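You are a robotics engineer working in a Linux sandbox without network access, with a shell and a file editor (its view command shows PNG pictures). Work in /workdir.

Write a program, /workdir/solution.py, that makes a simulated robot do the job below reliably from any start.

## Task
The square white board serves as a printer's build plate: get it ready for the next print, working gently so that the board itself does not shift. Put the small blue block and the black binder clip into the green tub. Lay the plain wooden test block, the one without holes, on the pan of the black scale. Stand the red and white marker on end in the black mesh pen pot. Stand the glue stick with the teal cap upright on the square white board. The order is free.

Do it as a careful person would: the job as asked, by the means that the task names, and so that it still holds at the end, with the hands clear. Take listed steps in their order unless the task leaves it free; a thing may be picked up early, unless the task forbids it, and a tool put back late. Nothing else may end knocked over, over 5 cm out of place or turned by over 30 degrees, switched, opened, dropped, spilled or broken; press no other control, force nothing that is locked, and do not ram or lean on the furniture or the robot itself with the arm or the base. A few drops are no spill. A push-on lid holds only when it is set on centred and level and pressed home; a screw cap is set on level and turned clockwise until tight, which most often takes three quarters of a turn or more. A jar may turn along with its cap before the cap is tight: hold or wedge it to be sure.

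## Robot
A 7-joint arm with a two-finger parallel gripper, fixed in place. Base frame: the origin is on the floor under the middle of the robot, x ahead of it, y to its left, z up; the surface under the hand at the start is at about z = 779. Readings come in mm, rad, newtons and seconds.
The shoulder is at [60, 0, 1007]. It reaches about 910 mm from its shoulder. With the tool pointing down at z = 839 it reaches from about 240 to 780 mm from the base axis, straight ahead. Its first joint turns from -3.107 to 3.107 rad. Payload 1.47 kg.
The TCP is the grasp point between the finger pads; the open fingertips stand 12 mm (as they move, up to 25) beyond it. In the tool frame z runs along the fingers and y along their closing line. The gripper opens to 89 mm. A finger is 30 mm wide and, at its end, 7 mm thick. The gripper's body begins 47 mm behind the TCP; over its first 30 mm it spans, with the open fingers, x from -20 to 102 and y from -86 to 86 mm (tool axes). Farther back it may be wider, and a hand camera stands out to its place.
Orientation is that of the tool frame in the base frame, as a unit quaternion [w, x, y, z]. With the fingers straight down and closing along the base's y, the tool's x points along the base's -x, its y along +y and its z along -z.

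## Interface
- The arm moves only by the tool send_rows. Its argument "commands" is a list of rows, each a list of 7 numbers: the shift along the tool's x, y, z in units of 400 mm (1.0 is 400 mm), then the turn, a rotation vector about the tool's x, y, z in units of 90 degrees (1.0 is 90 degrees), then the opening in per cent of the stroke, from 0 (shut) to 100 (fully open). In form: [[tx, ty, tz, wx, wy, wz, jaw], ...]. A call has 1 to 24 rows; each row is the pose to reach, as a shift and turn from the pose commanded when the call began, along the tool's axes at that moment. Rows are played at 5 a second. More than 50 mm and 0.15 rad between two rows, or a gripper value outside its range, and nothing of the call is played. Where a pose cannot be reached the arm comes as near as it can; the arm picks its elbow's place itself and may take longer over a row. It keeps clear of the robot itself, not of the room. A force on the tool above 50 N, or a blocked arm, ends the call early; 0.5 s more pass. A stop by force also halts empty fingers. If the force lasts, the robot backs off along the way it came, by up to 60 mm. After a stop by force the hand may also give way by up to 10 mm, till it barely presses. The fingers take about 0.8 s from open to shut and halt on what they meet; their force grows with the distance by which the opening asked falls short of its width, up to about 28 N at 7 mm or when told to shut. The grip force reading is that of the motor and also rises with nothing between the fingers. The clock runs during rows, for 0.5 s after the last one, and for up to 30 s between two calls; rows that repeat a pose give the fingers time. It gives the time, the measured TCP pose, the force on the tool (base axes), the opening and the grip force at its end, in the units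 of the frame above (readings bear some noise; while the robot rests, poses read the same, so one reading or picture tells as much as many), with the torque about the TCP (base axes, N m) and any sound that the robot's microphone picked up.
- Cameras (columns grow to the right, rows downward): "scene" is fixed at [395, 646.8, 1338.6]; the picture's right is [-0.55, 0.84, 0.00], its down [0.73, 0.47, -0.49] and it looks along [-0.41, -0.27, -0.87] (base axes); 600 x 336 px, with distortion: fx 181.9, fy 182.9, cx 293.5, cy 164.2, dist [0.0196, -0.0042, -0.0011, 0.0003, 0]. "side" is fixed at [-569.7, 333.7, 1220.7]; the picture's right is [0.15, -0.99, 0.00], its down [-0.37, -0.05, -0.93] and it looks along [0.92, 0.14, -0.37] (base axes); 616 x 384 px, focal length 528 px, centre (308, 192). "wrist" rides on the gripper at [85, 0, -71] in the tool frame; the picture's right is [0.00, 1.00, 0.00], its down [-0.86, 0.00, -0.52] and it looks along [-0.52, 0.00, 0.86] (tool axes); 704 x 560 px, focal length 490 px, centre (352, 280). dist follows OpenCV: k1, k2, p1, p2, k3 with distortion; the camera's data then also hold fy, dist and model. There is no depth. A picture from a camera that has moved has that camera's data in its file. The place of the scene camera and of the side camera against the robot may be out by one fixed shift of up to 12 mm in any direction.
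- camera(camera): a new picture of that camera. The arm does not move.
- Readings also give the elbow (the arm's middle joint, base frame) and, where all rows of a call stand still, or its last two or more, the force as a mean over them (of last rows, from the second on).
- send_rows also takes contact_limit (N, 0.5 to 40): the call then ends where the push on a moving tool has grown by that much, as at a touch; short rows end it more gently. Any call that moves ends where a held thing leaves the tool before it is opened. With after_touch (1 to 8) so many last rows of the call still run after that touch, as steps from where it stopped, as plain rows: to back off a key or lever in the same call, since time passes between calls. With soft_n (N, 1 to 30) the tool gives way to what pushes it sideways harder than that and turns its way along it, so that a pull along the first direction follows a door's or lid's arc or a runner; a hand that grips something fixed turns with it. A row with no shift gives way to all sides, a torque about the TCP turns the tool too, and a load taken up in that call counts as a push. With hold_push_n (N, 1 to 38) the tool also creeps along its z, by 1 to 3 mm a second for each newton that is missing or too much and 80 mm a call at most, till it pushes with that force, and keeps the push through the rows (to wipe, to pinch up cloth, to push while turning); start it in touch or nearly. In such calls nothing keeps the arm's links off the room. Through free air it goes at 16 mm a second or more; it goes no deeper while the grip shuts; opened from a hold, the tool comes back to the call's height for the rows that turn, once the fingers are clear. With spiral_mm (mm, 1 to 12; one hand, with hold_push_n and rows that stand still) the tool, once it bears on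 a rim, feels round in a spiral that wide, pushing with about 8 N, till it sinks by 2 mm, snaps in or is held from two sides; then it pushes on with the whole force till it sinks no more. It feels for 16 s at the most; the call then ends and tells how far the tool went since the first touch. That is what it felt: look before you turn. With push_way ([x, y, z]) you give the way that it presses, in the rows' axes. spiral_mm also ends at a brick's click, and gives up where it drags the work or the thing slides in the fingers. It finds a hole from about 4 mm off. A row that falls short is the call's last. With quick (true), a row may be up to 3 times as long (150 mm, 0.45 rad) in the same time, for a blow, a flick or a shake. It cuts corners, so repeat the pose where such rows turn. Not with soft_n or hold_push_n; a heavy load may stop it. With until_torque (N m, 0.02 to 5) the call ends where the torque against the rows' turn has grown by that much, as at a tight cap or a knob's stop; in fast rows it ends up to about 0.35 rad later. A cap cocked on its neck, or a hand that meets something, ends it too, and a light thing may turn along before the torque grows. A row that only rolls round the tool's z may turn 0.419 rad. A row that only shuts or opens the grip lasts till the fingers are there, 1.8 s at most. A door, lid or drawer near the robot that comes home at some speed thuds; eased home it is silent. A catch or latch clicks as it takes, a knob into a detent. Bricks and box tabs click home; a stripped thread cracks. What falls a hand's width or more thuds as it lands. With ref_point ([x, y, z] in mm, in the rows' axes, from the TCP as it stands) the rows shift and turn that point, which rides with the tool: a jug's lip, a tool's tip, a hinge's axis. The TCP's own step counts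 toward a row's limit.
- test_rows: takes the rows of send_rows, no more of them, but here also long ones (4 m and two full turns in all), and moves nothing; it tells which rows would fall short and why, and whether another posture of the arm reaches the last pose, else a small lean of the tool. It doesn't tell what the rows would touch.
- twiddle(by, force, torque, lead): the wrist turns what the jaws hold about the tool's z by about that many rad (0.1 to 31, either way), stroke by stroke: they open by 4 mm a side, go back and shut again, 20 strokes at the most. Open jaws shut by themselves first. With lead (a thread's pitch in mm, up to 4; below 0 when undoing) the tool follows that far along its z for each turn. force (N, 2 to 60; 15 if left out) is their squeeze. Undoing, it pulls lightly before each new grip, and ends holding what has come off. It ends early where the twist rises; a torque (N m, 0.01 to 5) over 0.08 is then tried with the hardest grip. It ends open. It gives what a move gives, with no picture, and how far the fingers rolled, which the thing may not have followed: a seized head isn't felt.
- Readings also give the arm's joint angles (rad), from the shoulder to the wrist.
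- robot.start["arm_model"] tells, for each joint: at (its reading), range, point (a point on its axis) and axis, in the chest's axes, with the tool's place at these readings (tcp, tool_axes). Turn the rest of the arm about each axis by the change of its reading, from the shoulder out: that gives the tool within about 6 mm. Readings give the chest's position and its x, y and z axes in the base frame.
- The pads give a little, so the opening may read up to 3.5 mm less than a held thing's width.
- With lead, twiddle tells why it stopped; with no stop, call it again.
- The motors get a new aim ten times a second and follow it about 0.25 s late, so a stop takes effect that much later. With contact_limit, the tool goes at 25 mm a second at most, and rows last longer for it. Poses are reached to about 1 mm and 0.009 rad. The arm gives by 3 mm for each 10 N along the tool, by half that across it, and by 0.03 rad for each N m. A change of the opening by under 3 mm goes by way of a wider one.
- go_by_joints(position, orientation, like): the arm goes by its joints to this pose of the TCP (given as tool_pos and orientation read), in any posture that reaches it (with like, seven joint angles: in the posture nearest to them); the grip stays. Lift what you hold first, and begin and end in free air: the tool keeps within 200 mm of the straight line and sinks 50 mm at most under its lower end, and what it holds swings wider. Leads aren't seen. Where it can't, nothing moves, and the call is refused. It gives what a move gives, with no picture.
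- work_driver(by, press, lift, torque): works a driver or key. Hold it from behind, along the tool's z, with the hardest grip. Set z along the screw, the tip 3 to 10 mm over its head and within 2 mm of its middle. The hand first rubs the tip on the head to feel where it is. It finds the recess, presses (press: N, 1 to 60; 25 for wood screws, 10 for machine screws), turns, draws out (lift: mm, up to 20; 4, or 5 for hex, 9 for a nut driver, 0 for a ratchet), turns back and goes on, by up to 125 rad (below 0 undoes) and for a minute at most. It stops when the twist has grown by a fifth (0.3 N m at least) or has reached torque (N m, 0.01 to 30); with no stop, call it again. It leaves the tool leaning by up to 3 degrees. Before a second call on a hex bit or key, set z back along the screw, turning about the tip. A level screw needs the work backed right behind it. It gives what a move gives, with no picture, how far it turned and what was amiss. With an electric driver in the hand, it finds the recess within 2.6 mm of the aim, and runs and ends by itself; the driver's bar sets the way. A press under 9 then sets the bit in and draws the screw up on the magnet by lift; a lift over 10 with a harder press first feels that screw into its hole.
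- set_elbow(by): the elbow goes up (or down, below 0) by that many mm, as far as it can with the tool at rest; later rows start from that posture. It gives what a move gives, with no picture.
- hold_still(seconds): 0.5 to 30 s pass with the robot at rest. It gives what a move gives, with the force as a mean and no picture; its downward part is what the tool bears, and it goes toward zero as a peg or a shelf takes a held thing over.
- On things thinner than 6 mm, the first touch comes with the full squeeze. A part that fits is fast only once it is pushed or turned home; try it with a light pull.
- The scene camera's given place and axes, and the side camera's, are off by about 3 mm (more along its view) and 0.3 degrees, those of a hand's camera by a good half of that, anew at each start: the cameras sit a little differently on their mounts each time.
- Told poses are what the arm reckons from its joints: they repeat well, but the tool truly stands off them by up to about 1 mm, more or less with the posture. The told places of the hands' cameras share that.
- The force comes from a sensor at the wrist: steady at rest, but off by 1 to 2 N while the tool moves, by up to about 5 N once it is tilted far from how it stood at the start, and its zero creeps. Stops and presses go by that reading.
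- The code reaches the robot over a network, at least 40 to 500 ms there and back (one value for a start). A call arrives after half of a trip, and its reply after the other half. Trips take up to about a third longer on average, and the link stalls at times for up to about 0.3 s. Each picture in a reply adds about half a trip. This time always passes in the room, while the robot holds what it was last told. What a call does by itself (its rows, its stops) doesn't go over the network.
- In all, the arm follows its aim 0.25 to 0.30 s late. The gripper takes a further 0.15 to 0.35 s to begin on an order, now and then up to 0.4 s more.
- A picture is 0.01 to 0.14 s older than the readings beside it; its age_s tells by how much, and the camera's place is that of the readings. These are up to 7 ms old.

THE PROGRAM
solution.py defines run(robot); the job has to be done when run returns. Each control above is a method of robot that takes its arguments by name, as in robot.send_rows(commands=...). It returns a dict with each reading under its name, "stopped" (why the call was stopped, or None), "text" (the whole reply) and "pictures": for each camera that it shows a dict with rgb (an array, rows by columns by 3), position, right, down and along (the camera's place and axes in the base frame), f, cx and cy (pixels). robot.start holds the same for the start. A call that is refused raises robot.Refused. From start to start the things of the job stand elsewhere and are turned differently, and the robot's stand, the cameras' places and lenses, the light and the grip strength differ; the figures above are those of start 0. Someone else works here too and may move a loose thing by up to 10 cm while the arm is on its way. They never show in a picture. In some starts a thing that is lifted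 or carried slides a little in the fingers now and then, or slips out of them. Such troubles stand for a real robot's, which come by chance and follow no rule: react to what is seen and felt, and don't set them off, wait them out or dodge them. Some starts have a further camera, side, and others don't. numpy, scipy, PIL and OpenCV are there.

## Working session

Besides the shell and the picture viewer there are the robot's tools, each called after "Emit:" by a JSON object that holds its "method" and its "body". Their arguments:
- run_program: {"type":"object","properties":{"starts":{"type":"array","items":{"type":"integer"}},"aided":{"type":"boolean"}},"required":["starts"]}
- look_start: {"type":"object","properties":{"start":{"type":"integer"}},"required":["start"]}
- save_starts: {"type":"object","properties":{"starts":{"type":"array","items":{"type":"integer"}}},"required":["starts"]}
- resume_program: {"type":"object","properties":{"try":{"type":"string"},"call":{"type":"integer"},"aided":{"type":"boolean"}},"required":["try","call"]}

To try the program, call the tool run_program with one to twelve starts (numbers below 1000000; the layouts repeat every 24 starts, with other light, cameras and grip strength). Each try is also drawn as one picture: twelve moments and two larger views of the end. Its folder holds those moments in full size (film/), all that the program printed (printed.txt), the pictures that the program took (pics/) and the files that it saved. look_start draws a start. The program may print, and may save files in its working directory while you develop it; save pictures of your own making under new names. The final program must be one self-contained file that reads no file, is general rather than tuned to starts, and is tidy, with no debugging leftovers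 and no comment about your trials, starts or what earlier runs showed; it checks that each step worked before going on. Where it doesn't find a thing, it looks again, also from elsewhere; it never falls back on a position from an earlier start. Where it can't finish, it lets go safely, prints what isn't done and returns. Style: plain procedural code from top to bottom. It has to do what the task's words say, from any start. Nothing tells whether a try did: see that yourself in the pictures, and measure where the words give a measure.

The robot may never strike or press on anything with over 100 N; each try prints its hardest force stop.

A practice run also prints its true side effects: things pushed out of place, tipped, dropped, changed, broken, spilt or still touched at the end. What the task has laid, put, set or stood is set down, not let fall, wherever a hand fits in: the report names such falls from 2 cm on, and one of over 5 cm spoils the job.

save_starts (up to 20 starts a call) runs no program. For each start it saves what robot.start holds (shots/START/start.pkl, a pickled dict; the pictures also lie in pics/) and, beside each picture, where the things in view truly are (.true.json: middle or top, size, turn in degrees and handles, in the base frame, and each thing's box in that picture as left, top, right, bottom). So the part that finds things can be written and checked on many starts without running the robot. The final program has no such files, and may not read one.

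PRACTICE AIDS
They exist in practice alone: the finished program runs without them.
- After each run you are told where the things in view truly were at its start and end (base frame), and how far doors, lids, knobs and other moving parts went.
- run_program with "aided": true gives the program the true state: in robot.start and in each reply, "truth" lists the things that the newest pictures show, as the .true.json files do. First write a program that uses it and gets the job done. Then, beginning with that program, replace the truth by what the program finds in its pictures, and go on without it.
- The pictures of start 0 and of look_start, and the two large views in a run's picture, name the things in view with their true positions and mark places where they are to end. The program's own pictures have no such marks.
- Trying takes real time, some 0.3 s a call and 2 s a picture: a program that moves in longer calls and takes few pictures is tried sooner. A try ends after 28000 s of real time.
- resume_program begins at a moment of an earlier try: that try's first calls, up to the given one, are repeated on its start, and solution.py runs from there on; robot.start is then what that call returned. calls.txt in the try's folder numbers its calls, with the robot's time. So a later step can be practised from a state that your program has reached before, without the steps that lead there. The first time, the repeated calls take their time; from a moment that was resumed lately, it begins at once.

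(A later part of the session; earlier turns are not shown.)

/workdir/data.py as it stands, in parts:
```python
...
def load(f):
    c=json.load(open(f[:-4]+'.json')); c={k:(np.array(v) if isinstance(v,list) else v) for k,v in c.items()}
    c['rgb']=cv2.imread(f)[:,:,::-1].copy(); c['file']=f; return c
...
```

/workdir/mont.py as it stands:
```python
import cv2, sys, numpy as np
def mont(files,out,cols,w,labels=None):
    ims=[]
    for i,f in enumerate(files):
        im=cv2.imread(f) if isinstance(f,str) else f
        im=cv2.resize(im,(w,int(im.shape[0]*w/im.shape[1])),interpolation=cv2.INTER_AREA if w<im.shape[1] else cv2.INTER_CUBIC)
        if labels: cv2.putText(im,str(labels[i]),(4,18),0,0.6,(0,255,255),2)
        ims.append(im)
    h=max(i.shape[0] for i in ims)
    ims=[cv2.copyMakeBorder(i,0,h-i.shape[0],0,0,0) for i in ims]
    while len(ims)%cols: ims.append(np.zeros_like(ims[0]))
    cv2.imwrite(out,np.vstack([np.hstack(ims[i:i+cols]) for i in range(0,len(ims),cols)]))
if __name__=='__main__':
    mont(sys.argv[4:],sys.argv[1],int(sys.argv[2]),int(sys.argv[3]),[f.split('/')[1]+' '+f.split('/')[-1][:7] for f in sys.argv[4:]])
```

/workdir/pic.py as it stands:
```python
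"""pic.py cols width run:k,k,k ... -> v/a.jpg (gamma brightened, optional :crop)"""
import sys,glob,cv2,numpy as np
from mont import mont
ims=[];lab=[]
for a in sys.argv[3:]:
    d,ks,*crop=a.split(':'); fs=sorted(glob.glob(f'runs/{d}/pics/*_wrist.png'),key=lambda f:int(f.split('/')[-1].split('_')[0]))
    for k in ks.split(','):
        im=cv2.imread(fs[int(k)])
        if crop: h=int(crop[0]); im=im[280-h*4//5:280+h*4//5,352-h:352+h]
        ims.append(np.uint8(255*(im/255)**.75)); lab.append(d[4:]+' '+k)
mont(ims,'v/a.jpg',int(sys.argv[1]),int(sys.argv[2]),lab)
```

Emit:
{"method": "run_program", "body": {"starts": [225,226,227,228,229,230,231,232,233,234,235,236], "aided": false}}

```text
start 225: the program ran to its end; ended at 401 s after 301 calls; force stops 0; side effects: none; picture: runs/029_start225/film.png
truly, at the start (base frame, mm): small block eraser middle [520.0, 240.0, 789.0], turned -90.0 degrees; small parts tub middle [346.0, 443.0, 787.0], turned 102.0 degrees; binder clip middle [582.0, 271.0, 793.0], turned -43.0 degrees; wooden stop block middle [680.0, 210.0, 793.0], turned -90.0 degrees; kitchen scale pan top [698.0, 440.0, 778.0], turned -90.0 degrees; marker pen middle [506.0, 98.0, 794.0], turned -66.0 degrees; pen pot top [509.0, -87.0, 783.0], turned 134.0 degrees; glue stick middle [728.0, -182.0, 827.0], turned 111.0 degrees; square work board middle [612.0, 149.0, 782.0], turned -89.0 degrees; steel ruler middle [403.0, 179.0, 780.0], turned -90.0 degrees; electric pencil sharpener middle [423.0, 641.0, 840.0], turned -96.0 degrees; shavings bin middle [410.0, 653.0, 859.0], turned -96.0 degrees; small barrel plug middle [414.0, 587.0, 781.0], turned -6.0 degrees; kitchen scale tare button middle [594.0, 385.0,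 779.0], slid to -0.0 (shut 0.0, open 2.0)
truly, at the end (base frame, mm): small block eraser middle [339.0, 471.0, 768.0], turned -77.0 degrees; small parts tub middle [346.0, 443.0, 787.0], turned 102.0 degrees; binder clip middle [348.0, 438.0, 772.0], turned -77.0 degrees; wooden stop block middle [698.0, 439.0, 786.0], turned -105.0 degrees; kitchen scale pan top [698.0, 440.0, 778.0], turned -90.0 degrees; marker pen middle [500.0, -91.0, 850.0], turned 42.0 degrees; pen pot top [509.0, -87.0, 783.0], turned 134.0 degrees; glue stick middle [665.0, 160.0, 833.0], turned 142.0 degrees; square work board middle [611.0, 149.0, 782.0], turned -89.0 degrees; sticky note middle [600.0, 148.0, 785.0], turned -84.0 degrees; unsharpened pencil middle [847.0, 79.0, 820.0], turned -171.0 degrees; unsharpened pencil middle [850.0, 113.0, 820.0], turned -171.0 degrees; unsharpened pencil middle [848.0, 145.0, 820.0], turned -171.0 degrees; unsharpened pencil middle [847.0, 176.0, 820.0], turned -171.0 degrees; pen pot middle [509.0, -87.0, 828.0], turned 134.0 degrees; unsharpened pencil middle [842.0, 207.0, 820.0], turned -171.0 degrees
truly, parts that move: kitchen scale tare button slides from 0 (shut) to 2 (open) mm: -0 at the start, -0 to -0 on the way, -0 at the end; clamp lever turns from -3 (shut) to 75 (open) degrees: -3 at the start, -3 to -3 on the way, -3 at the end

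start 226: the program ran to its end; ended at 719 s after 454 calls; force stops 0; side effects: none; picture: runs/029_start226/film.png
truly, at the start (base frame, mm): small block eraser middle [520.0, 240.0, 789.0], turned -90.0 degrees; small parts tub middle [358.0, 426.0, 787.0], turned -143.0 degrees; binder clip middle [505.0, 32.0, 793.0], turned 149.0 degrees; wooden stop block middle [680.0, 210.0, 793.0], turned -90.0 degrees; kitchen scale pan top [698.0, 440.0, 778.0], turned -90.0 degrees; marker pen middle [629.0, 58.0, 794.0], turned 36.0 degrees; pen pot top [370.0, -60.0, 783.0], turned 59.0 degrees; glue stick middle [840.0, -135.0, 827.0], turned -179.0 degrees; square work board middle [612.0, 149.0, 782.0], turned -89.0 degrees; steel ruler middle [403.0, 179.0, 780.0], turned -90.0 degrees; pen pot middle [370.0, -60.0, 828.0], turned 59.0 degrees; sticky note middle [600.0, 148.0, 785.0], turned -84.0 degrees; kitchen scale tare button middle [594.0, 385.0, 779.0], slid to -0.0 (shut 0.0, open 2.0)
truly, at the end (base frame, mm): small block eraser middle [381.0, 444.0, 768.0], turned 38.0 degrees; small parts tub middle [358.0, 426.0, 787.0], turned -143.0 degrees; binder clip middle [350.0, 423.0, 772.0], turned -143.0 degrees; wooden stop block middle [699.0, 439.0, 786.0], turned -106.0 degrees; kitchen scale pan top [698.0, 440.0, 778.0], turned -90.0 degrees; marker pen middle [366.0, -67.0, 850.0], turned 8.0 degrees; pen pot top [370.0, -60.0, 783.0], turned 59.0 degrees; glue stick middle [620.0, 208.0, 833.0], turned -150.0 degrees; square work board middle [610.0, 146.0, 782.0], turned -89.0 degrees; sticky note middle [599.0, 145.0, 785.0], turned -84.0 degrees; unsharpened pencil middle [848.0, 145.0, 820.0], turned -171.0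 degrees; unsharpened pencil middle [850.0, 113.0, 820.0], turned -171.0 degrees; unsharpened pencil middle [847.0, 79.0, 820.0], turned -171.0 degrees; unsharpened pencil middle [847.0, 176.0, 820.0], turned -171.0 degrees; unsharpened pencil middle [842.0, 207.0, 820.0], turned -171.0 degrees; sharpened pencil middle [837.0, 239.0, 820.0], turned -171.0 degrees
truly, parts that move: kitchen scale tare button slides from 0 (shut) to 2 (open) mm: -0 at the start, -0 to -0 on the way, -0 at the end; clamp lever turns from -3 (shut) to 75 (open) degrees: -3 at the start, -3 to -3 on the way, -3 at the end

start 227: the program ran to its end; ended at 527 s after 308 calls; force stops 0; side effects: none; picture: runs/029_start227/film.png
truly, at the start (base frame, mm): small block eraser middle [198.0, 537.0, 789.0], turned -45.0 degrees; small parts tub middle [24.0, 640.0, 787.0], turned -141.0 degrees; binder clip middle [239.0, 586.0, 793.0], turned 0.0 degrees; wooden stop block middle [332.0, 629.0, 793.0], turned -45.0 degrees; kitchen scale pan top [182.0, 805.0, 778.0], turned -45.0 degrees; marker pen middle [366.0, 441.0, 794.0], turned 72.0 degrees; pen pot top [569.0, 395.0, 783.0], turned -32.0 degrees; glue stick middle [655.0, 477.0, 827.0], turned 140.0 degrees; square work board middle [327.0, 538.0, 782.0], turned -44.0 degrees; thick black cable middle [434.0, 108.0, 753.0]; thick cable connector middle [571.0, 255.0, 788.0], turned 72.0 degrees; thin black lead middle [513.0, 14.0, 727.0]; thin lead connector middle [652.0, 199.0, 784.0], turned 75.0 degrees; pen pot middle [569.0, 395.0, 828.0], turned -32.0 degrees; steel ruler middle [158.0, 412.0, 780.0], turned -44.0 degrees; plastic film roll middle [708.0, 0.0, 790.0]
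truly, at the end (base frame, mm): small block eraser middle [3.0, 621.0, 768.0], turned -140.0 degrees; small parts tub middle [25.0, 640.0, 787.0], turned -141.0 degrees; binder clip middle [31.0, 644.0, 772.0], turned 39.0 degrees; wooden stop block middle [183.0, 806.0, 786.0], turned -75.0 degrees; kitchen scale pan top [182.0, 805.0, 778.0], turned -45.0 degrees; marker pen middle [560.0, 378.0, 849.0], turned -121.0 degrees; pen pot top [569.0, 395.0, 783.0], turned -32.0 degrees; glue stick middle [273.0, 563.0, 833.0], turned 173.0 degrees; square work board middle [327.0, 538.0, 782.0], turned -44.0 degrees; sticky note middle [319.0, 529.0, 785.0], turned -39.0 degrees; unsharpened pencil middle [496.0, 702.0, 820.0], turned -126.0 degrees; unsharpened pencil middle [543.0, 655.0, 820.0], turned -126.0 degrees; unsharpened pencil middle [521.0, 682.0, 820.0], turned -126.0 degrees; unsharpened pencil middle [474.0, 724.0, 820.0], turned -126.0 degrees; pen pot middle [569.0, 395.0, 828.0], turned -32.0 degrees; unsharpened pencil middle [449.0, 742.0, 820.0], turned -126.0 degrees
truly, parts that move: kitchen scale tare button slides from 0 (shut) to 2 (open) mm: -0 at the start, -0 to -0 on the way, -0 at the end

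start 228: the program ran to its end; ended at 563 s after 377 calls; force stops 0; side effects: none; picture: runs/029_start228/film.png
truly, at the start (base frame, mm): small block eraser middle [470.0, 290.0, 789.0], turned -90.0 degrees; small parts tub middle [369.0, 497.0, 787.0], turned -160.0 degrees; binder clip middle [439.0, 206.0, 793.0], turned 129.0 degrees; wooden stop block middle [630.0, 260.0, 793.0], turned -90.0 degrees; kitchen scale pan top [648.0, 490.0, 778.0], turned -90.0 degrees; marker pen middle [508.0, 100.0, 794.0], turned 34.0 degrees; pen pot top [316.0, -71.0, 783.0], turned 139.0 degrees; glue stick middle [671.0, -87.0, 827.0], turned 78.0 degrees; square work board middle [562.0, 199.0, 782.0], turned -89.0 degrees; steel ruler middle [353.0, 229.0, 780.0], turned -90.0 degrees; sticky note middle [550.0, 198.0, 785.0], turned -84.0 degrees; kitchen scale tare button middle [544.0, 435.0, 779.0], slid to -0.0 (shut 0.0, open 2.0); kitchen scale middle [630.0, 490.0, 769.0], turned -90.0 degrees
truly, at the end (base frame, mm): small block eraser middle [396.0, 506.0, 768.0], turned -160.0 degrees; small parts tub middle [369.0, 497.0, 787.0], turned -161.0 degrees; binder clip middle [362.0, 497.0, 772.0], turned 20.0 degrees; wooden stop block middle [649.0, 490.0, 786.0], turned -106.0 degrees; kitchen scale pan top [648.0, 490.0, 778.0], turned -90.0 degrees; marker pen middle [314.0, -75.0, 850.0], turned 78.0 degrees; pen pot top [316.0, -71.0, 783.0], turned 139.0 degrees; glue stick middle [619.0, 200.0, 833.0], turned -99.0 degrees; square work board middle [562.0, 199.0, 782.0], turned -89.0 degrees; unsharpened pencil middle [797.0, 129.0, 820.0], turned -171.0 degrees; sticky note middle [550.0, 198.0, 785.0], turned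 -84.0 degrees; unsharpened pencil middle [800.0, 163.0, 820.0], turned -171.0 degrees; unsharpened pencil middle [798.0, 195.0, 820.0], turned -171.0 degrees; unsharpened pencil middle [797.0, 226.0, 820.0], turned -171.0 degrees; unsharpened pencil middle [792.0, 257.0, 820.0], turned -171.0 degrees; narrow work board middle [805.0, 181.0, 782.0], turned -91.0 degrees
truly, parts that move: kitchen scale tare button slides from 0 (shut) to 2 (open) mm: -0 at the start, -0 to -0 on the way, -0 at the end

start 229: the program ran to its end; ended at 548 s after 306 calls; force stops 0; side effects: none; picture: runs/029_start229/film.png
truly, at the start (base frame, mm): small block eraser middle [269.0, 537.0, 789.0], turned -45.0 degrees; small parts tub middle [8.0, 598.0, 787.0], turned 0.0 degrees; binder clip middle [378.0, 395.0, 793.0], turned 64.0 degrees; wooden stop block middle [403.0, 629.0, 793.0], turned -45.0 degrees; kitchen scale pan top [253.0, 805.0, 778.0], turned -45.0 degrees; marker pen middle [504.0, 496.0, 794.0], turned -144.0 degrees; pen pot top [373.0, 211.0, 783.0], turned -51.0 degrees; glue stick middle [468.0, 156.0, 827.0], turned 63.0 degrees; square work board middle [398.0, 538.0, 782.0], turned -44.0 degrees; pen pot middle [373.0, 211.0, 828.0], turned -51.0 degrees; sticky note middle [390.0, 529.0, 785.0], turned -39.0 degrees; steel ruler middle [229.0, 412.0, 780.0], turned -45.0 degrees; thick cable connector middle [642.0, 255.0, 788.0], turned 72.0 degrees; thick black cable middle [505.0, 108.0, 753.0]; unsharpened pencil middle [614.0, 655.0, 820.0], turned -126.0 degrees
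truly, at the end (base frame, mm): small block eraser middle [-20.0, 598.0, 768.0], turned -1.0 degrees; small parts tub middle [8.0, 599.0, 787.0], turned 0.0 degrees; binder clip middle [14.0, 599.0, 772.0], turned 180.0 degrees; wooden stop block middle [254.0, 804.0, 786.0], turned -90.0 degrees; kitchen scale pan top [253.0, 805.0, 778.0], turned -45.0 degrees; marker pen middle [366.0, 218.0, 850.0], turned -50.0 degrees; pen pot top [373.0, 211.0, 783.0], turned -51.0 degrees; glue stick middle [407.0, 585.0, 833.0], turned 103.0 degrees; square work board middle [398.0, 538.0, 782.0], turned -44.0 degrees; sticky note middle [390.0, 529.0, 785.0], turned -39.0 degrees; unsharpened pencil middle [614.0, 655.0, 820.0], turned -126.0 degrees; unsharpened pencil middle [592.0, 681.0, 820.0], turned -126.0 degrees; unsharpened pencil middle [567.0, 702.0, 820.0], turned -126.0 degrees; unsharpened pencil middle [545.0, 723.0, 820.0], turned -126.0 degrees; unsharpened pencil middle [520.0, 742.0, 820.0], turned -126.0 degrees; pencil tray middle [525.0, 733.0, 802.0], turned -44.0 degrees
truly, parts that move: kitchen scale tare button slides from 0 (shut) to 2 (open) mm: -0 at the start, -0 to -0 on the way, -0 at the end

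start 230: the program ran to its end; ended at 391 s after 296 calls; force stops 0; side effects: none; picture: runs/029_start230/film.png
truly, at the start (base frame, mm): small block eraser middle [233.0, 573.0, 789.0], turned -45.0 degrees; small parts tub middle [-2.0, 581.0, 787.0], turned -118.0 degrees; binder clip middle [387.0, 432.0, 793.0], turned 175.0 degrees; wooden stop block middle [367.0, 665.0, 793.0], turned -45.0 degrees; kitchen scale pan top [217.0, 840.0, 778.0], turned -45.0 degrees; marker pen middle [476.0, 560.0, 794.0], turned 14.0 degrees; pen pot top [529.0, 392.0, 783.0], turned -144.0 degrees; glue stick middle [644.0, 398.0, 827.0], turned 120.0 degrees; square work board middle [362.0, 573.0, 782.0], turned -44.0 degrees; steel ruler middle [194.0, 447.0, 780.0], turned -44.0 degrees
truly, at the end (base frame, mm): small block eraser middle [-14.0, 556.0, 768.0], turned -118.0 degrees; small parts tub middle [-2.0, 581.0, 787.0], turned -118.0 degrees; binder clip middle [3.0, 586.0, 772.0], turned 61.0 degrees; wooden stop block middle [221.0, 840.0, 786.0], turned -105.0 degrees; kitchen scale pan top [217.0, 840.0, 778.0], turned -45.0 degrees; marker pen middle [529.0, 385.0, 850.0], turned 101.0 degrees; pen pot top [529.0, 392.0, 783.0], turned -144.0 degrees; glue stick middle [412.0, 599.0, 833.0], turned 145.0 degrees; square work board middle [362.0, 573.0, 782.0], turned -44.0 degrees; pen pot middle [529.0, 392.0, 828.0], turned -144.0 degrees; sticky note middle [355.0, 564.0, 785.0], turned -39.0 degrees; unsharpened pencil middle [578.0, 690.0, 820.0], turned -126.0 degrees; unsharpened pencil middle [556.0, 717.0, 820.0], turned -126.0 degrees; unsharpened pencil middle [532.0, 737.0, 820.0], turned -126.0 degrees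; unsharpened pencil middle [509.0, 759.0, 820.0], turned -126.0 degrees; unsharpened pencil middle [484.0, 778.0, 820.0], turned -126.0 degrees
truly, parts that move: kitchen scale tare button slides from 0 (shut) to 2 (open) mm: -0 at the start, -0 to -0 on the way, -0 at the end

start 231: the program ran to its end; ended at 427 s after 326 calls; force stops 0; side effects: none; picture: runs/029_start231/film.png
truly, at the start (base frame, mm): small block eraser middle [520.0, 240.0, 789.0], turned -90.0 degrees; small parts tub middle [358.0, 466.0, 787.0], turned -14.0 degrees; binder clip middle [490.0, 116.0, 793.0], turned 9.0 degrees; wooden stop block middle [680.0, 210.0, 793.0], turned -90.0 degrees; kitchen scale pan top [698.0, 440.0, 778.0], turned -90.0 degrees; marker pen middle [533.0, 28.0, 794.0], turned -150.0 degrees; pen pot top [370.0, -128.0, 783.0], turned -89.0 degrees; glue stick middle [721.0, -92.0, 827.0], turned 171.0 degrees; square work board middle [612.0, 149.0, 782.0], turned -89.0 degrees; steel ruler middle [403.0, 179.0, 780.0], turned -90.0 degrees; pen pot middle [370.0, -128.0, 828.0], turned -89.0 degrees; sticky note middle [600.0, 148.0, 785.0], turned -84.0 degrees; thick black cable middle [383.0, -231.0, 753.0]; thick cable connector middle [584.0, -224.0, 788.0], turned 27.0 degrees
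truly, at the end (base frame, mm): small block eraser middle [330.0, 473.0, 768.0], turned -13.0 degrees; small parts tub middle [358.0, 466.0, 787.0], turned -14.0 degrees; binder clip middle [363.0, 463.0, 772.0], turned -13.0 degrees; wooden stop block middle [699.0, 440.0, 786.0], turned -105.0 degrees; kitchen scale pan top [698.0, 440.0, 778.0], turned -90.0 degrees; marker pen middle [363.0, -133.0, 850.0], turned 57.0 degrees; pen pot top [370.0, -128.0, 783.0], turned -89.0 degrees; glue stick middle [668.0, 174.0, 833.0], turned -164.0 degrees; square work board middle [612.0, 149.0, 782.0], turned -89.0 degrees; sticky note middle [600.0, 148.0, 785.0], turned -84.0 degrees; unsharpened pencil middle [847.0, 79.0, 820.0], turned -171.0 degrees; unsharpened pencil middle [850.0, 113.0, 820.0], turned -171.0 degrees; unsharpened pencil middle [848.0, 145.0, 820.0], turned -171.0 degrees; unsharpened pencil middle [847.0, 176.0, 820.0], turned -171.0 degrees; unsharpened pencil middle [842.0, 207.0, 820.0], turned -171.0 degrees; sharpened pencil middle [837.0, 239.0, 820.0], turned -171.0 degrees
truly, parts that move: kitchen scale tare button slides from 0 (shut) to 2 (open) mm: -0 at the start, -0 to -0 on the way, -0 at the end; bin handle turns from 0 (shut) to 150 (open) degrees: -0 at the start, -0 to -0 on the way, -0 at the end

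start 232: the program ran to its end; ended at 422 s after 322 calls; force stops 0; side effects: none; picture: runs/029_start232/film.png
truly, at the start (base frame, mm): small block eraser middle [570.0, 240.0, 789.0], turned -90.0 degrees; small parts tub middle [532.0, 442.0, 787.0], turned -94.0 degrees; binder clip middle [643.0, 238.0, 793.0], turned -9.0 degrees; wooden stop block middle [730.0, 210.0, 793.0], turned -90.0 degrees; kitchen scale pan top [748.0, 440.0, 778.0], turned -90.0 degrees; marker pen middle [726.0, 47.0, 794.0], turned -149.0 degrees; pen pot top [443.0, -48.0, 783.0], turned -166.0 degrees; glue stick middle [543.0, -171.0, 827.0], turned -130.0 degrees; square work board middle [662.0, 149.0, 782.0], turned -89.0 degrees; steel ruler middle [453.0, 179.0, 780.0], turned -90.0 degrees; electric pencil sharpener middle [473.0, 641.0, 840.0], turned -96.0 degrees
truly, at the end (base frame, mm): small block eraser middle [535.0, 471.0, 768.0], turned -94.0 degrees; small parts tub middle [532.0, 442.0, 787.0], turned -94.0 degrees; binder clip middle [530.0, 434.0, 772.0], turned 86.0 degrees; wooden stop block middle [750.0, 438.0, 786.0], turned -121.0 degrees; kitchen scale pan top [748.0, 440.0, 778.0], turned -90.0 degrees; marker pen middle [440.0, -40.0, 850.0], turned -126.0 degrees; pen pot top [443.0, -48.0, 783.0], turned -166.0 degrees; glue stick middle [715.0, 175.0, 833.0], turned -96.0 degrees; square work board middle [662.0, 149.0, 782.0], turned -89.0 degrees; sticky note middle [650.0, 148.0, 785.0], turned -84.0 degrees; unsharpened pencil middle [897.0, 79.0, 820.0], turned -171.0 degrees; unsharpened pencil middle [900.0, 113.0, 820.0], turned -171.0 degrees; unsharpened pencil middle [898.0, 145.0, 820.0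], turned -171.0 degrees; unsharpened pencil middle [897.0, 176.0, 820.0], turned -171.0 degrees; unsharpened pencil middle [892.0, 207.0, 820.0], turned -171.0 degrees; sharpened pencil middle [887.0, 239.0, 820.0], turned -171.0 degrees
truly, parts that move: kitchen scale tare button slides from 0 (shut) to 2 (open) mm: -0 at the start, -0 to -0 on the way, -0 at the end

start 233: the program ran to its end; ended at 500 s after 410 calls; force stops 0; side effects: none; picture: runs/029_start233/film.png
truly, at the start (base frame, mm): small block eraser middle [269.0, 537.0, 789.0], turned -45.0 degrees; small parts tub middle [6.0, 590.0, 787.0], turned 97.0 degrees; binder clip middle [343.0, 572.0, 793.0], turned 170.0 degrees; wooden stop block middle [403.0, 629.0, 793.0], turned -45.0 degrees; kitchen scale pan top [253.0, 805.0, 778.0], turned -45.0 degrees; marker pen middle [416.0, 425.0, 794.0], turned 11.0 degrees; pen pot top [484.0, 194.0, 783.0], turned 50.0 degrees; glue stick middle [665.0, 470.0, 827.0], turned -29.0 degrees; square work board middle [398.0, 538.0, 782.0], turned -44.0 degrees; pen pot middle [484.0, 194.0, 828.0], turned 50.0 degrees; sticky note middle [390.0, 529.0, 785.0], turned -39.0 degrees; steel ruler middle [229.0, 412.0, 780.0], turned -45.0 degrees; thick cable connector middle [642.0, 255.0, 788.0], turned 72.0 degrees; thick black cable middle [505.0, 108.0, 753.0]; unsharpened pencil middle [614.0, 655.0, 820.0], turned -126.0 degrees; thin lead connector middle [722.0, 198.0, 784.0], turned 75.0 degrees
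truly, at the end (base frame, mm): small block eraser middle [4.0, 619.0, 768.0], turned -83.0 degrees; small parts tub middle [6.0, 590.0, 787.0], turned 97.0 degrees; binder clip middle [7.0, 582.0, 772.0], turned 97.0 degrees; wooden stop block middle [475.0, 624.0, 793.0], turned -45.0 degrees; kitchen scale pan top [253.0, 805.0, 778.0], turned -45.0 degrees; marker pen middle [481.0, 186.0, 850.0], turned 85.0 degrees; pen pot top [484.0, 194.0, 783.0], turned 50.0 degrees; glue stick middle [427.0, 579.0, 833.0], turned -8.0 degrees; square work board middle [398.0, 538.0, 782.0], turned -44.0 degrees; sticky note middle [390.0, 529.0, 785.0], turned -39.0 degrees; unsharpened pencil middle [614.0, 655.0, 820.0], turned -126.0 degrees; unsharpened pencil middle [592.0, 681.0, 820.0], turned -126.0 degrees; unsharpened pencil middle [567.0, 702.0, 820.0], turned -126.0 degrees; unsharpened pencil middle [545.0, 723.0, 820.0], turned -126.0 degrees; unsharpened pencil middle [520.0, 742.0, 820.0], turned -126.0 degrees; pencil tray middle [525.0, 733.0, 802.0], turned -44.0 degrees
truly, parts that move: sharpener rotor turns from 0 (shut) to 360 (open) degrees: -0 at the start, -0 to -0 on the way, -0 at the end; kitchen scale tare button slides from 0 (shut) to 2 (open) mm: -0 at the start, -0 to -0 on the way, -0 at the end
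Not done: the wooden block is not on the scale

start 234: the program ran to its end; ended at 547 s after 419 calls; force stops 0; side effects: tray pencil was pushed out of place; picture: runs/029_start234/film.png
truly, at the start (base frame, mm): small block eraser middle [470.0, 290.0, 789.0], turned -90.0 degrees; small parts tub middle [422.0, 466.0, 787.0], turned 31.0 degrees; binder clip middle [628.0, 88.0, 793.0], turned -176.0 degrees; wooden stop block middle [630.0, 260.0, 793.0], turned -90.0 degrees; kitchen scale pan top [648.0, 490.0, 778.0], turned -90.0 degrees; marker pen middle [468.0, 84.0, 794.0], turned -165.0 degrees; pen pot top [471.0, -31.0, 783.0], turned -103.0 degrees; glue stick middle [627.0, -9.0, 827.0], turned 111.0 degrees; square work board middle [562.0, 199.0, 782.0], turned -89.0 degrees; pen pot middle [471.0, -31.0, 828.0], turned -103.0 degrees; steel ruler middle [353.0, 229.0, 780.0], turned -90.0 degrees; thick cable connector middle [534.0, -174.0, 788.0], turned 27.0 degrees; sticky note middle [550.0, 198.0, 785.0], turned -84.0 degrees; thick black cable middle [334.0, -181.0, 753.0]
truly, at the end (base frame, mm): small block eraser middle [410.0, 445.0, 768.0], turned -59.0 degrees; small parts tub middle [420.0, 465.0, 787.0], turned 31.0 degrees; binder clip middle [695.0, 153.0, 793.0], turned 137.0 degrees; wooden stop block middle [649.0, 489.0, 786.0], turned -106.0 degrees; kitchen scale pan top [648.0, 490.0, 778.0], turned -90.0 degrees; marker pen middle [464.0, -37.0, 850.0], turned 55.0 degrees; pen pot top [471.0, -31.0, 783.0], turned -103.0 degrees; glue stick middle [574.0, 148.0, 833.0], turned 127.0 degrees; square work board middle [561.0, 199.0, 782.0], turned -89.0 degrees; pen pot middle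 [471.0, -31.0, 828.0], turned -103.0 degrees; sticky note middle [550.0, 198.0, 785.0], turned -84.0 degrees; unsharpened pencil middle [746.0, 164.0, 823.0], turned -142.0 degrees; unsharpened pencil middle [806.0, 130.0, 820.0], turned -169.0 degrees; thick cable connector middle [534.0, -174.0, 788.0], turned 27.0 degrees; unsharpened pencil middle [804.0, 196.0, 820.0], turned -169.0 degrees; unsharpened pencil middle [802.0, 227.0, 820.0], turned -169.0 degrees
truly, parts that move: kitchen scale tare button slides from 0 (shut) to 2 (open) mm: -0 at the start, -0 to -0 on the way, -0 at the end
Not done: the binder clip is not in the green tub

start 235: the program ran to its end; ended at 564 s after 404 calls; force stops 0; side effects: none; picture: runs/029_start235/film.png
truly, at the start (base frame, mm): small block eraser middle [520.0, 240.0, 789.0], turned -90.0 degrees; small parts tub middle [369.0, 440.0, 787.0], turned 88.0 degrees; binder clip middle [512.0, 22.0, 793.0], turned 123.0 degrees; wooden stop block middle [680.0, 210.0, 793.0], turned -90.0 degrees; kitchen scale pan top [698.0, 440.0, 778.0], turned -90.0 degrees; marker pen middle [641.0, 51.0, 794.0], turned -95.0 degrees; pen pot top [529.0, -114.0, 783.0], turned 96.0 degrees; glue stick middle [622.0, -177.0, 827.0], turned -174.0 degrees; square work board middle [612.0, 149.0, 782.0], turned -89.0 degrees; steel ruler middle [403.0, 179.0, 780.0], turned -90.0 degrees; sticky note middle [600.0, 148.0, 785.0], turned -84.0 degrees; kitchen scale tare button middle [594.0, 385.0, 779.0], slid to -0.0 (shut 0.0, open 2.0)
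truly, at the end (base frame, mm): small block eraser middle [372.0, 468.0, 768.0], turned -92.0 degrees; small parts tub middle [369.0, 440.0, 787.0], turned 88.0 degrees; binder clip middle [368.0, 433.0, 772.0], turned 88.0 degrees; wooden stop block middle [699.0, 438.0, 786.0], turned -106.0 degrees; kitchen scale pan top [698.0, 440.0, 778.0], turned -90.0 degrees; marker pen middle [522.0, -119.0, 850.0], turned 41.0 degrees; pen pot top [529.0, -114.0, 783.0], turned 96.0 degrees; glue stick middle [545.0, 130.0, 833.0], turned -139.0 degrees; square work board middle [612.0, 149.0, 782.0], turned -89.0 degrees; pen pot middle [529.0, -114.0, 828.0], turned 96.0 degrees; sticky note middle [600.0, 148.0, 785.0], turned -84.0 degrees; steel ruler middle [403.0, 179.0, 780.0], turned -90.0 degrees; thick cable connector middle [584.0, -224.0, 788.0], turned 27.0 degrees; unsharpened pencil middle [847.0, 79.0, 820.0], turned -171.0 degrees; unsharpened pencil middle [850.0, 113.0, 820.0], turned -171.0 degrees; unsharpened pencil middle [848.0, 145.0, 820.0], turned -171.0 degrees
truly, parts that move: kitchen scale tare button slides from 0 (shut) to 2 (open) mm: -0 at the start, -0 to -0 on the way, -0 at the end; sharpener rotor turns from 0 (shut) to 360 (open) degrees: -0 at the start, -0 to -0 on the way, -0 at the end

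start 236: the program ran to its end; ended at 471 s after 341 calls; force stops 0; side effects: none; picture: runs/029_start236/film.png
truly, at the start (base frame, mm): small block eraser middle [570.0, 240.0, 789.0], turned -90.0 degrees; small parts tub middle [404.0, 476.0, 787.0], turned -93.0 degrees; binder clip middle [628.0, 219.0, 793.0], turned -19.0 degrees; wooden stop block middle [730.0, 210.0, 793.0], turned -90.0 degrees; kitchen scale pan top [748.0, 440.0, 778.0], turned -90.0 degrees; marker pen middle [683.0, 19.0, 794.0], turned -15.0 degrees; pen pot top [418.0, -43.0, 783.0], turned 1.0 degrees; glue stick middle [634.0, -103.0, 827.0], turned -169.0 degrees; square work board middle [662.0, 149.0, 782.0], turned -89.0 degrees; pen pot middle [418.0, -43.0, 828.0], turned 1.0 degrees; steel ruler middle [453.0, 179.0, 780.0], turned -90.0 degrees; sticky note middle [650.0, 148.0, 785.0], turned -84.0 degrees; thick black cable middle [433.0, -231.0, 753.0]; thick cable connector middle [634.0, -224.0, 788.0], turned 27.0 degrees
truly, at the end (base frame, mm): small block eraser middle [406.0, 506.0, 768.0], turned -93.0 degrees; small parts tub middle [404.0, 476.0, 787.0], turned -93.0 degrees; binder clip middle [406.0, 469.0, 772.0], turned 87.0 degrees; wooden stop block middle [748.0, 439.0, 786.0], turned -120.0 degrees; kitchen scale pan top [748.0, 440.0, 778.0], turned -90.0 degrees; marker pen middle [414.0, -50.0, 850.0], turned 72.0 degrees; pen pot top [418.0, -43.0, 783.0], turned 1.0 degrees; glue stick middle [716.0, 175.0, 833.0], turned -143.0 degrees; square work board middle [662.0, 149.0, 782.0], turned -89.0 degrees; sticky note middle [650.0, 148.0, 785.0], turned -84.0 degrees; unsharpened pencil middle [897.0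, 79.0, 820.0], turned -171.0 degrees; unsharpened pencil middle [900.0, 113.0, 820.0], turned -171.0 degrees; unsharpened pencil middle [898.0, 145.0, 820.0], turned -171.0 degrees; unsharpened pencil middle [897.0, 176.0, 820.0], turned -171.0 degrees; unsharpened pencil middle [892.0, 207.0, 820.0], turned -171.0 degrees; sharpened pencil middle [887.0, 239.0, 820.0], turned -171.0 degrees
truly, parts that move: sharpener rotor turns from 0 (shut) to 360 (open) degrees: -0 at the start, -0 to -0 on the way, -0 at the end; kitchen scale tare button slides from 0 (shut) to 2 (open) mm: -0 at the start, -0 to -0 on the way, -0 at the end; bin handle turns from 0 (shut) to 150 (open) degrees: -0 at the start, -0 to -0 on the way, -0 at the end
```

```bash
cd /workdir && cat > lst.py <<'EOF'
"""lst.py run x y r: pictures aimed near a spot"""
import glob,json,sys,numpy as np
d='runs/'+sys.argv[1]; xy=np.array(sys.argv[2:4],float); r=float(sys.argv[4])
fs=sorted(glob.glob(d+'/pics/*_wrist.json'),key=lambda f:int(f.split('/')[-1].split('_')[0]))
cam=[l.split() for l in open(d+'/calls.txt') if 'camera' in l]
for k,f in enumerate(fs):
    j=json.load(open(f)); p=np.array(j['position']);a=np.array(j['along']); s=p+a*(790-p[2])/a[2]
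    if k and np.linalg.norm(s[:2]-xy)<r: print(f'{k}(#{cam[k-1][0]} z{p[2]:.0f} {s[0]:.0f},{s[1]:.0f})',end=' ')
print()
EOF
python lst.py 029_start233 440 625 90; python lst.py 029_start234 660 130 90; python lst.py 029_start226 600 100 260
```

```text
21(#69 z882 356,614) 38(#142 z1092 403,628) 39(#145 z1094 405,628) 40(#148 z977 393,641) 43(#160 z1093 404,630) 44(#163 z1093 404,631) 52(#191 z1118 484,550) 59(#219 z1094 476,625) 60(#222 z1092 475,624) 61(#225 z1092 475,624) 62(#228 z1093 477,623) 68(#252 z1164 427,580) 69(#255 z1163 402,590) 80(#288 z1093 475,625) 81(#291 z1094 476,623) 82(#294 z1093 477,624) 87(#311 z1161 429,579) 88(#314 z1162 403,592) 91(#323 z1093 476,624) 92(#326 z1093 478,625) 93(#329 z1093 476,622) 94(#332 z1093 477,625) 97(#341 z1092 474,624) 98(#344 z1092 475,624) 99(#347 z1093 476,623) 100(#350 z1093 476,625) 111(#383 z1092 475,624) 112(#386 z1094 475,625) 113(#389 z1092 475,622) 114(#392 z1093 476,626) 119(#407 z1162 427,579) 120(#410 z1162 403,591) 
18(#62 z1092 624,93) 19(#65 z1093 624,94) 20(#68 z944 627,91) 21(#71 z882 626,128) 24(#81 z1093 625,97) 25(#84 z1094 628,100) 26(#87 z972 702,169) 27(#90 z911 700,187) 30(#102 z1093 688,170) 31(#105 z1093 689,174) 67(#242 z1092 705,164) 68(#245 z1094 704,163) 74(#269 z1162 573,147) 94(#329 z1162 574,148) 98(#341 z1094 705,162) 99(#344 z1093 705,164) 102(#353 z1093 705,158) 103(#356 z1093 704,160) 123(#416 z1162 573,148) 
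3(#9 z1289 604,351) 4(#12 z1291 700,-1) 7(#21 z1290 416,112) 10(#32 z1085 563,143) 11(#37 z1084 562,140) 18(#60 z1090 511,46) 19(#63 z1093 511,45) 20(#68 z943 516,48) 21(#71 z881 499,15) 24(#85 z1093 512,41) 25(#88 z1093 513,39) 26(#91 z941 559,52) 27(#94 z879 591,34) 30(#108 z1087 568,60) 31(#111 z1086 570,61) 32(#114 z930 544,-1) 35(#128 z1093 564,37) 36(#131 z1092 563,35) 39(#149 z1092 562,37) 40(#152 z1094 564,35) 41(#155 z941 545,41) 42(#158 z879 575,17) 50(#191 z1095 608,169) 51(#194 z1094 608,170) 52(#199 z944 608,174) 53(#202 z881 608,136) 60(#234 z1087 517,239) 61(#237 z1089 517,241) 62(#240 z944 518,229) 63(#243 z882 518,267) 70(#275 z1093 679,212) 71(#278 z1093 680,213) 72(#281 z969 676,217) 73(#284 z907 678,232) 76(#296 z1087 676,206) 77(#299 z1088 678,205) 78(#302 z968 671,214) 79(#305 z907 670,228) 86(#333 z1092 623,60) 87(#336 z1095 626,59) 88(#339 z938 650,77) 89(#342 z876 689,102) 91(#352 z1113 457,285) 96(#372 z1186 609,153) 101(#395 z1162 617,206) 102(#398 z1161 606,231) 119(#451 z1160 619,207) 120(#454 z1161 603,233) 
```

```bash
cd /workdir && python pic.py 4 400 029_start233:38,40,59,119 029_start234:18,21,24,26,27,30,67,98
```

```text
(no output)
```

View /workdir/v/a.jpg

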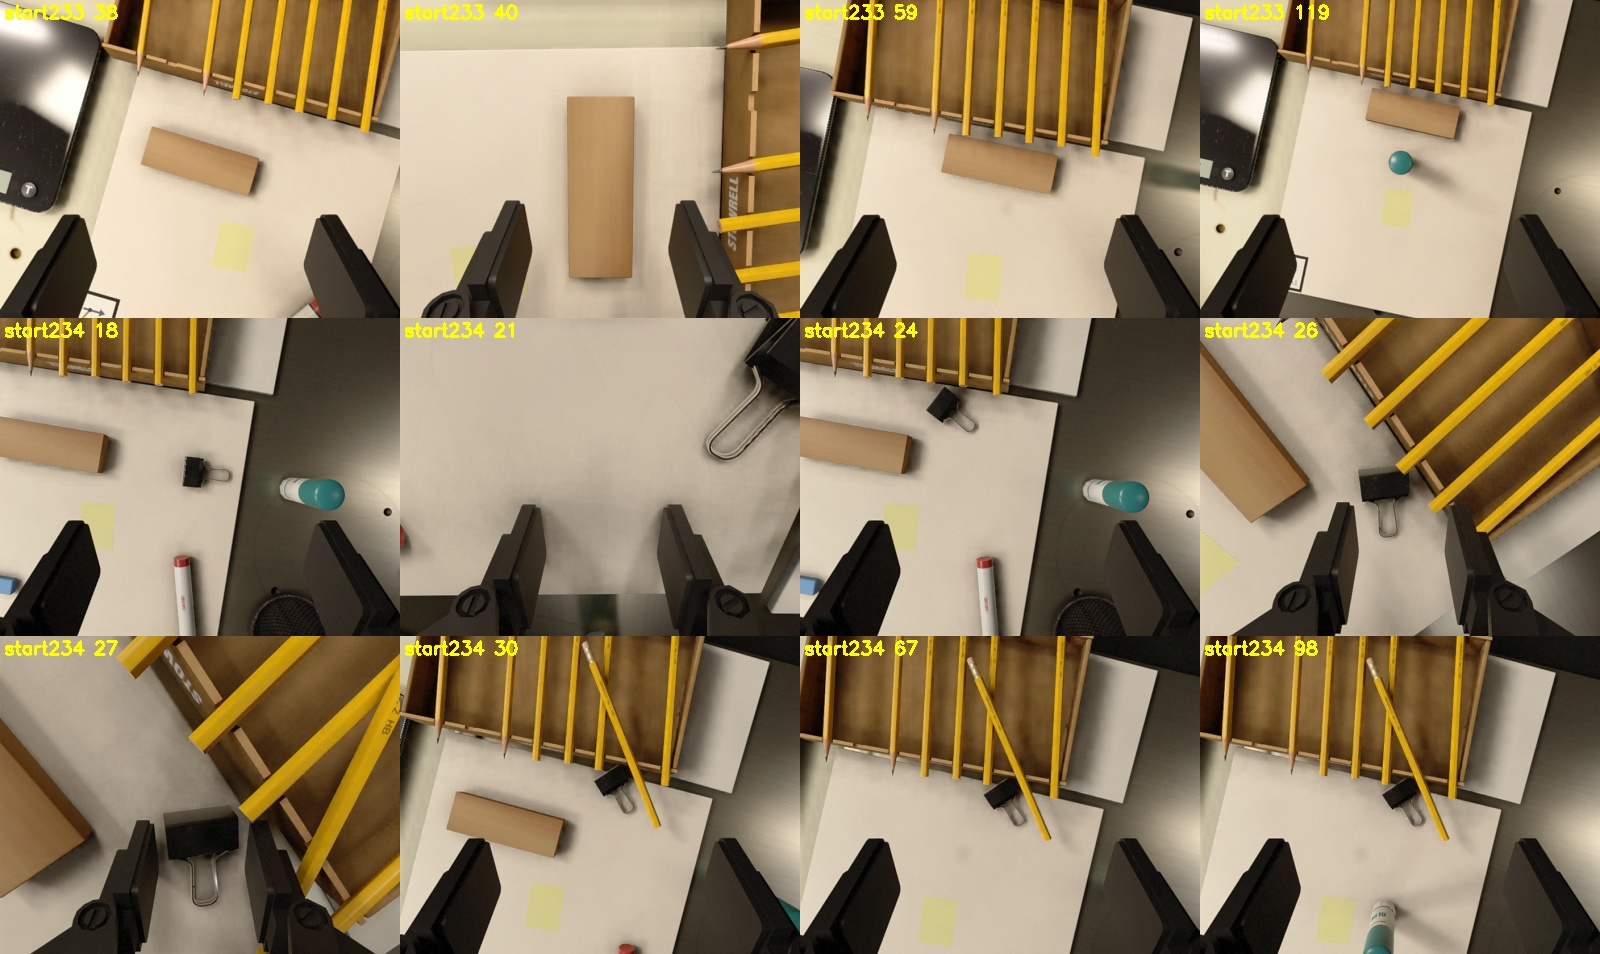

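```bash
cd /workdir && python pic.py 4 400 029_start226:18,21,24,27,30,32,33,35,39,42,50,53; sed -n 66,204p runs/029_start226/calls.txt | awk '{printf "%s %s%s; ", $1,$2,substr($4,1,1)}'
```

```text
66 112.3t; 67 113.6s; 68 113.7c; 69 118.2s; 70 119.1s; 71 119.2c; 72 120.8s; 73 120.9t; 74 126.4s; 75 126.5t; 76 130.4s; 77 130.5c; 78 130.8t; 79 134.4s; 80 134.5c; 81 135.7s; 82 138.4g; 83 138.6t; 84 140.4s; 85 140.6c; 86 141.3t; 87 144.8s; 88 144.9c; 89 162.5t; 90 165.3s; 91 165.5c; 92 170.4s; 93 171.2s; 94 171.3c; 95 174.0s; 96 175.2s; 97 176.3s; 98 176.5t; 99 181.3s; 100 181.4c; 101 181.8t; 102 186.1s; 103 186.2c; 104 187.4s; 105 190.5g; 106 190.6t; 107 192.4s; 108 192.6c; 109 193.3t; 110 196.9s; 111 197.1c; 112 202.2t; 113 206.2s; 114 206.4c; 115 209.6s; 116 210.4s; 117 211.7s; 118 211.8t; 119 215.3s; 120 215.4c; 121 215.6t; 122 219.8s; 123 219.9c; 124 221.1s; 125 224.1g; 126 224.2t; 127 226.1s; 128 226.2c; 129 226.9t; 130 230.6s; 131 230.7c; 132 237.8t; 133 241.7s; 134 246.2s; 135 247.0s; 136 248.9s; 137 251.2s; 138 252.5s; 139 252.6t; 140 256.1s; 141 256.2c; 142 256.4t; 143 260.1s; 144 260.2c; 145 261.3s; 146 264.1g; 147 264.2t; 148 266.0s; 149 266.2c; 150 266.9t; 151 270.5s; 152 270.7c; 153 285.1t; 154 288.3s; 155 288.4c; 156 293.3s; 157 294.1s; 158 294.2c; 159 296.5s; 160 297.9s; 161 298.2t; 162 300.9s; 163 304.7s; 164 306.4s; 165 307.8s; 166 308.0t; 167 311.6s; 168 311.7c; 169 312.9s; 170 316.1g; 171 316.2t; 172 318.1s; 173 318.2c; 174 318.4t; 175 322.0s; 176 322.2c; 177 322.4t; 178 325.9s; 179 326.0c; 180 326.2t; 181 328.5s; 182 328.6c; 183 328.9t; 184 331.1s; 185 331.2c; 186 331.5t; 187 335.2s; 188 335.3c; 189 335.6t; 190 339.4s; 191 339.5c; 192 340.2t; 193 342.4s; 194 342.5c; 195 346.7t; 196 352.1s; 197 352.4t; 198 353.4s; 199 353.6c; 200 358.2s; 201 359.1s; 202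 359.2c; 203 361.0s; 204 362.4s; 
```

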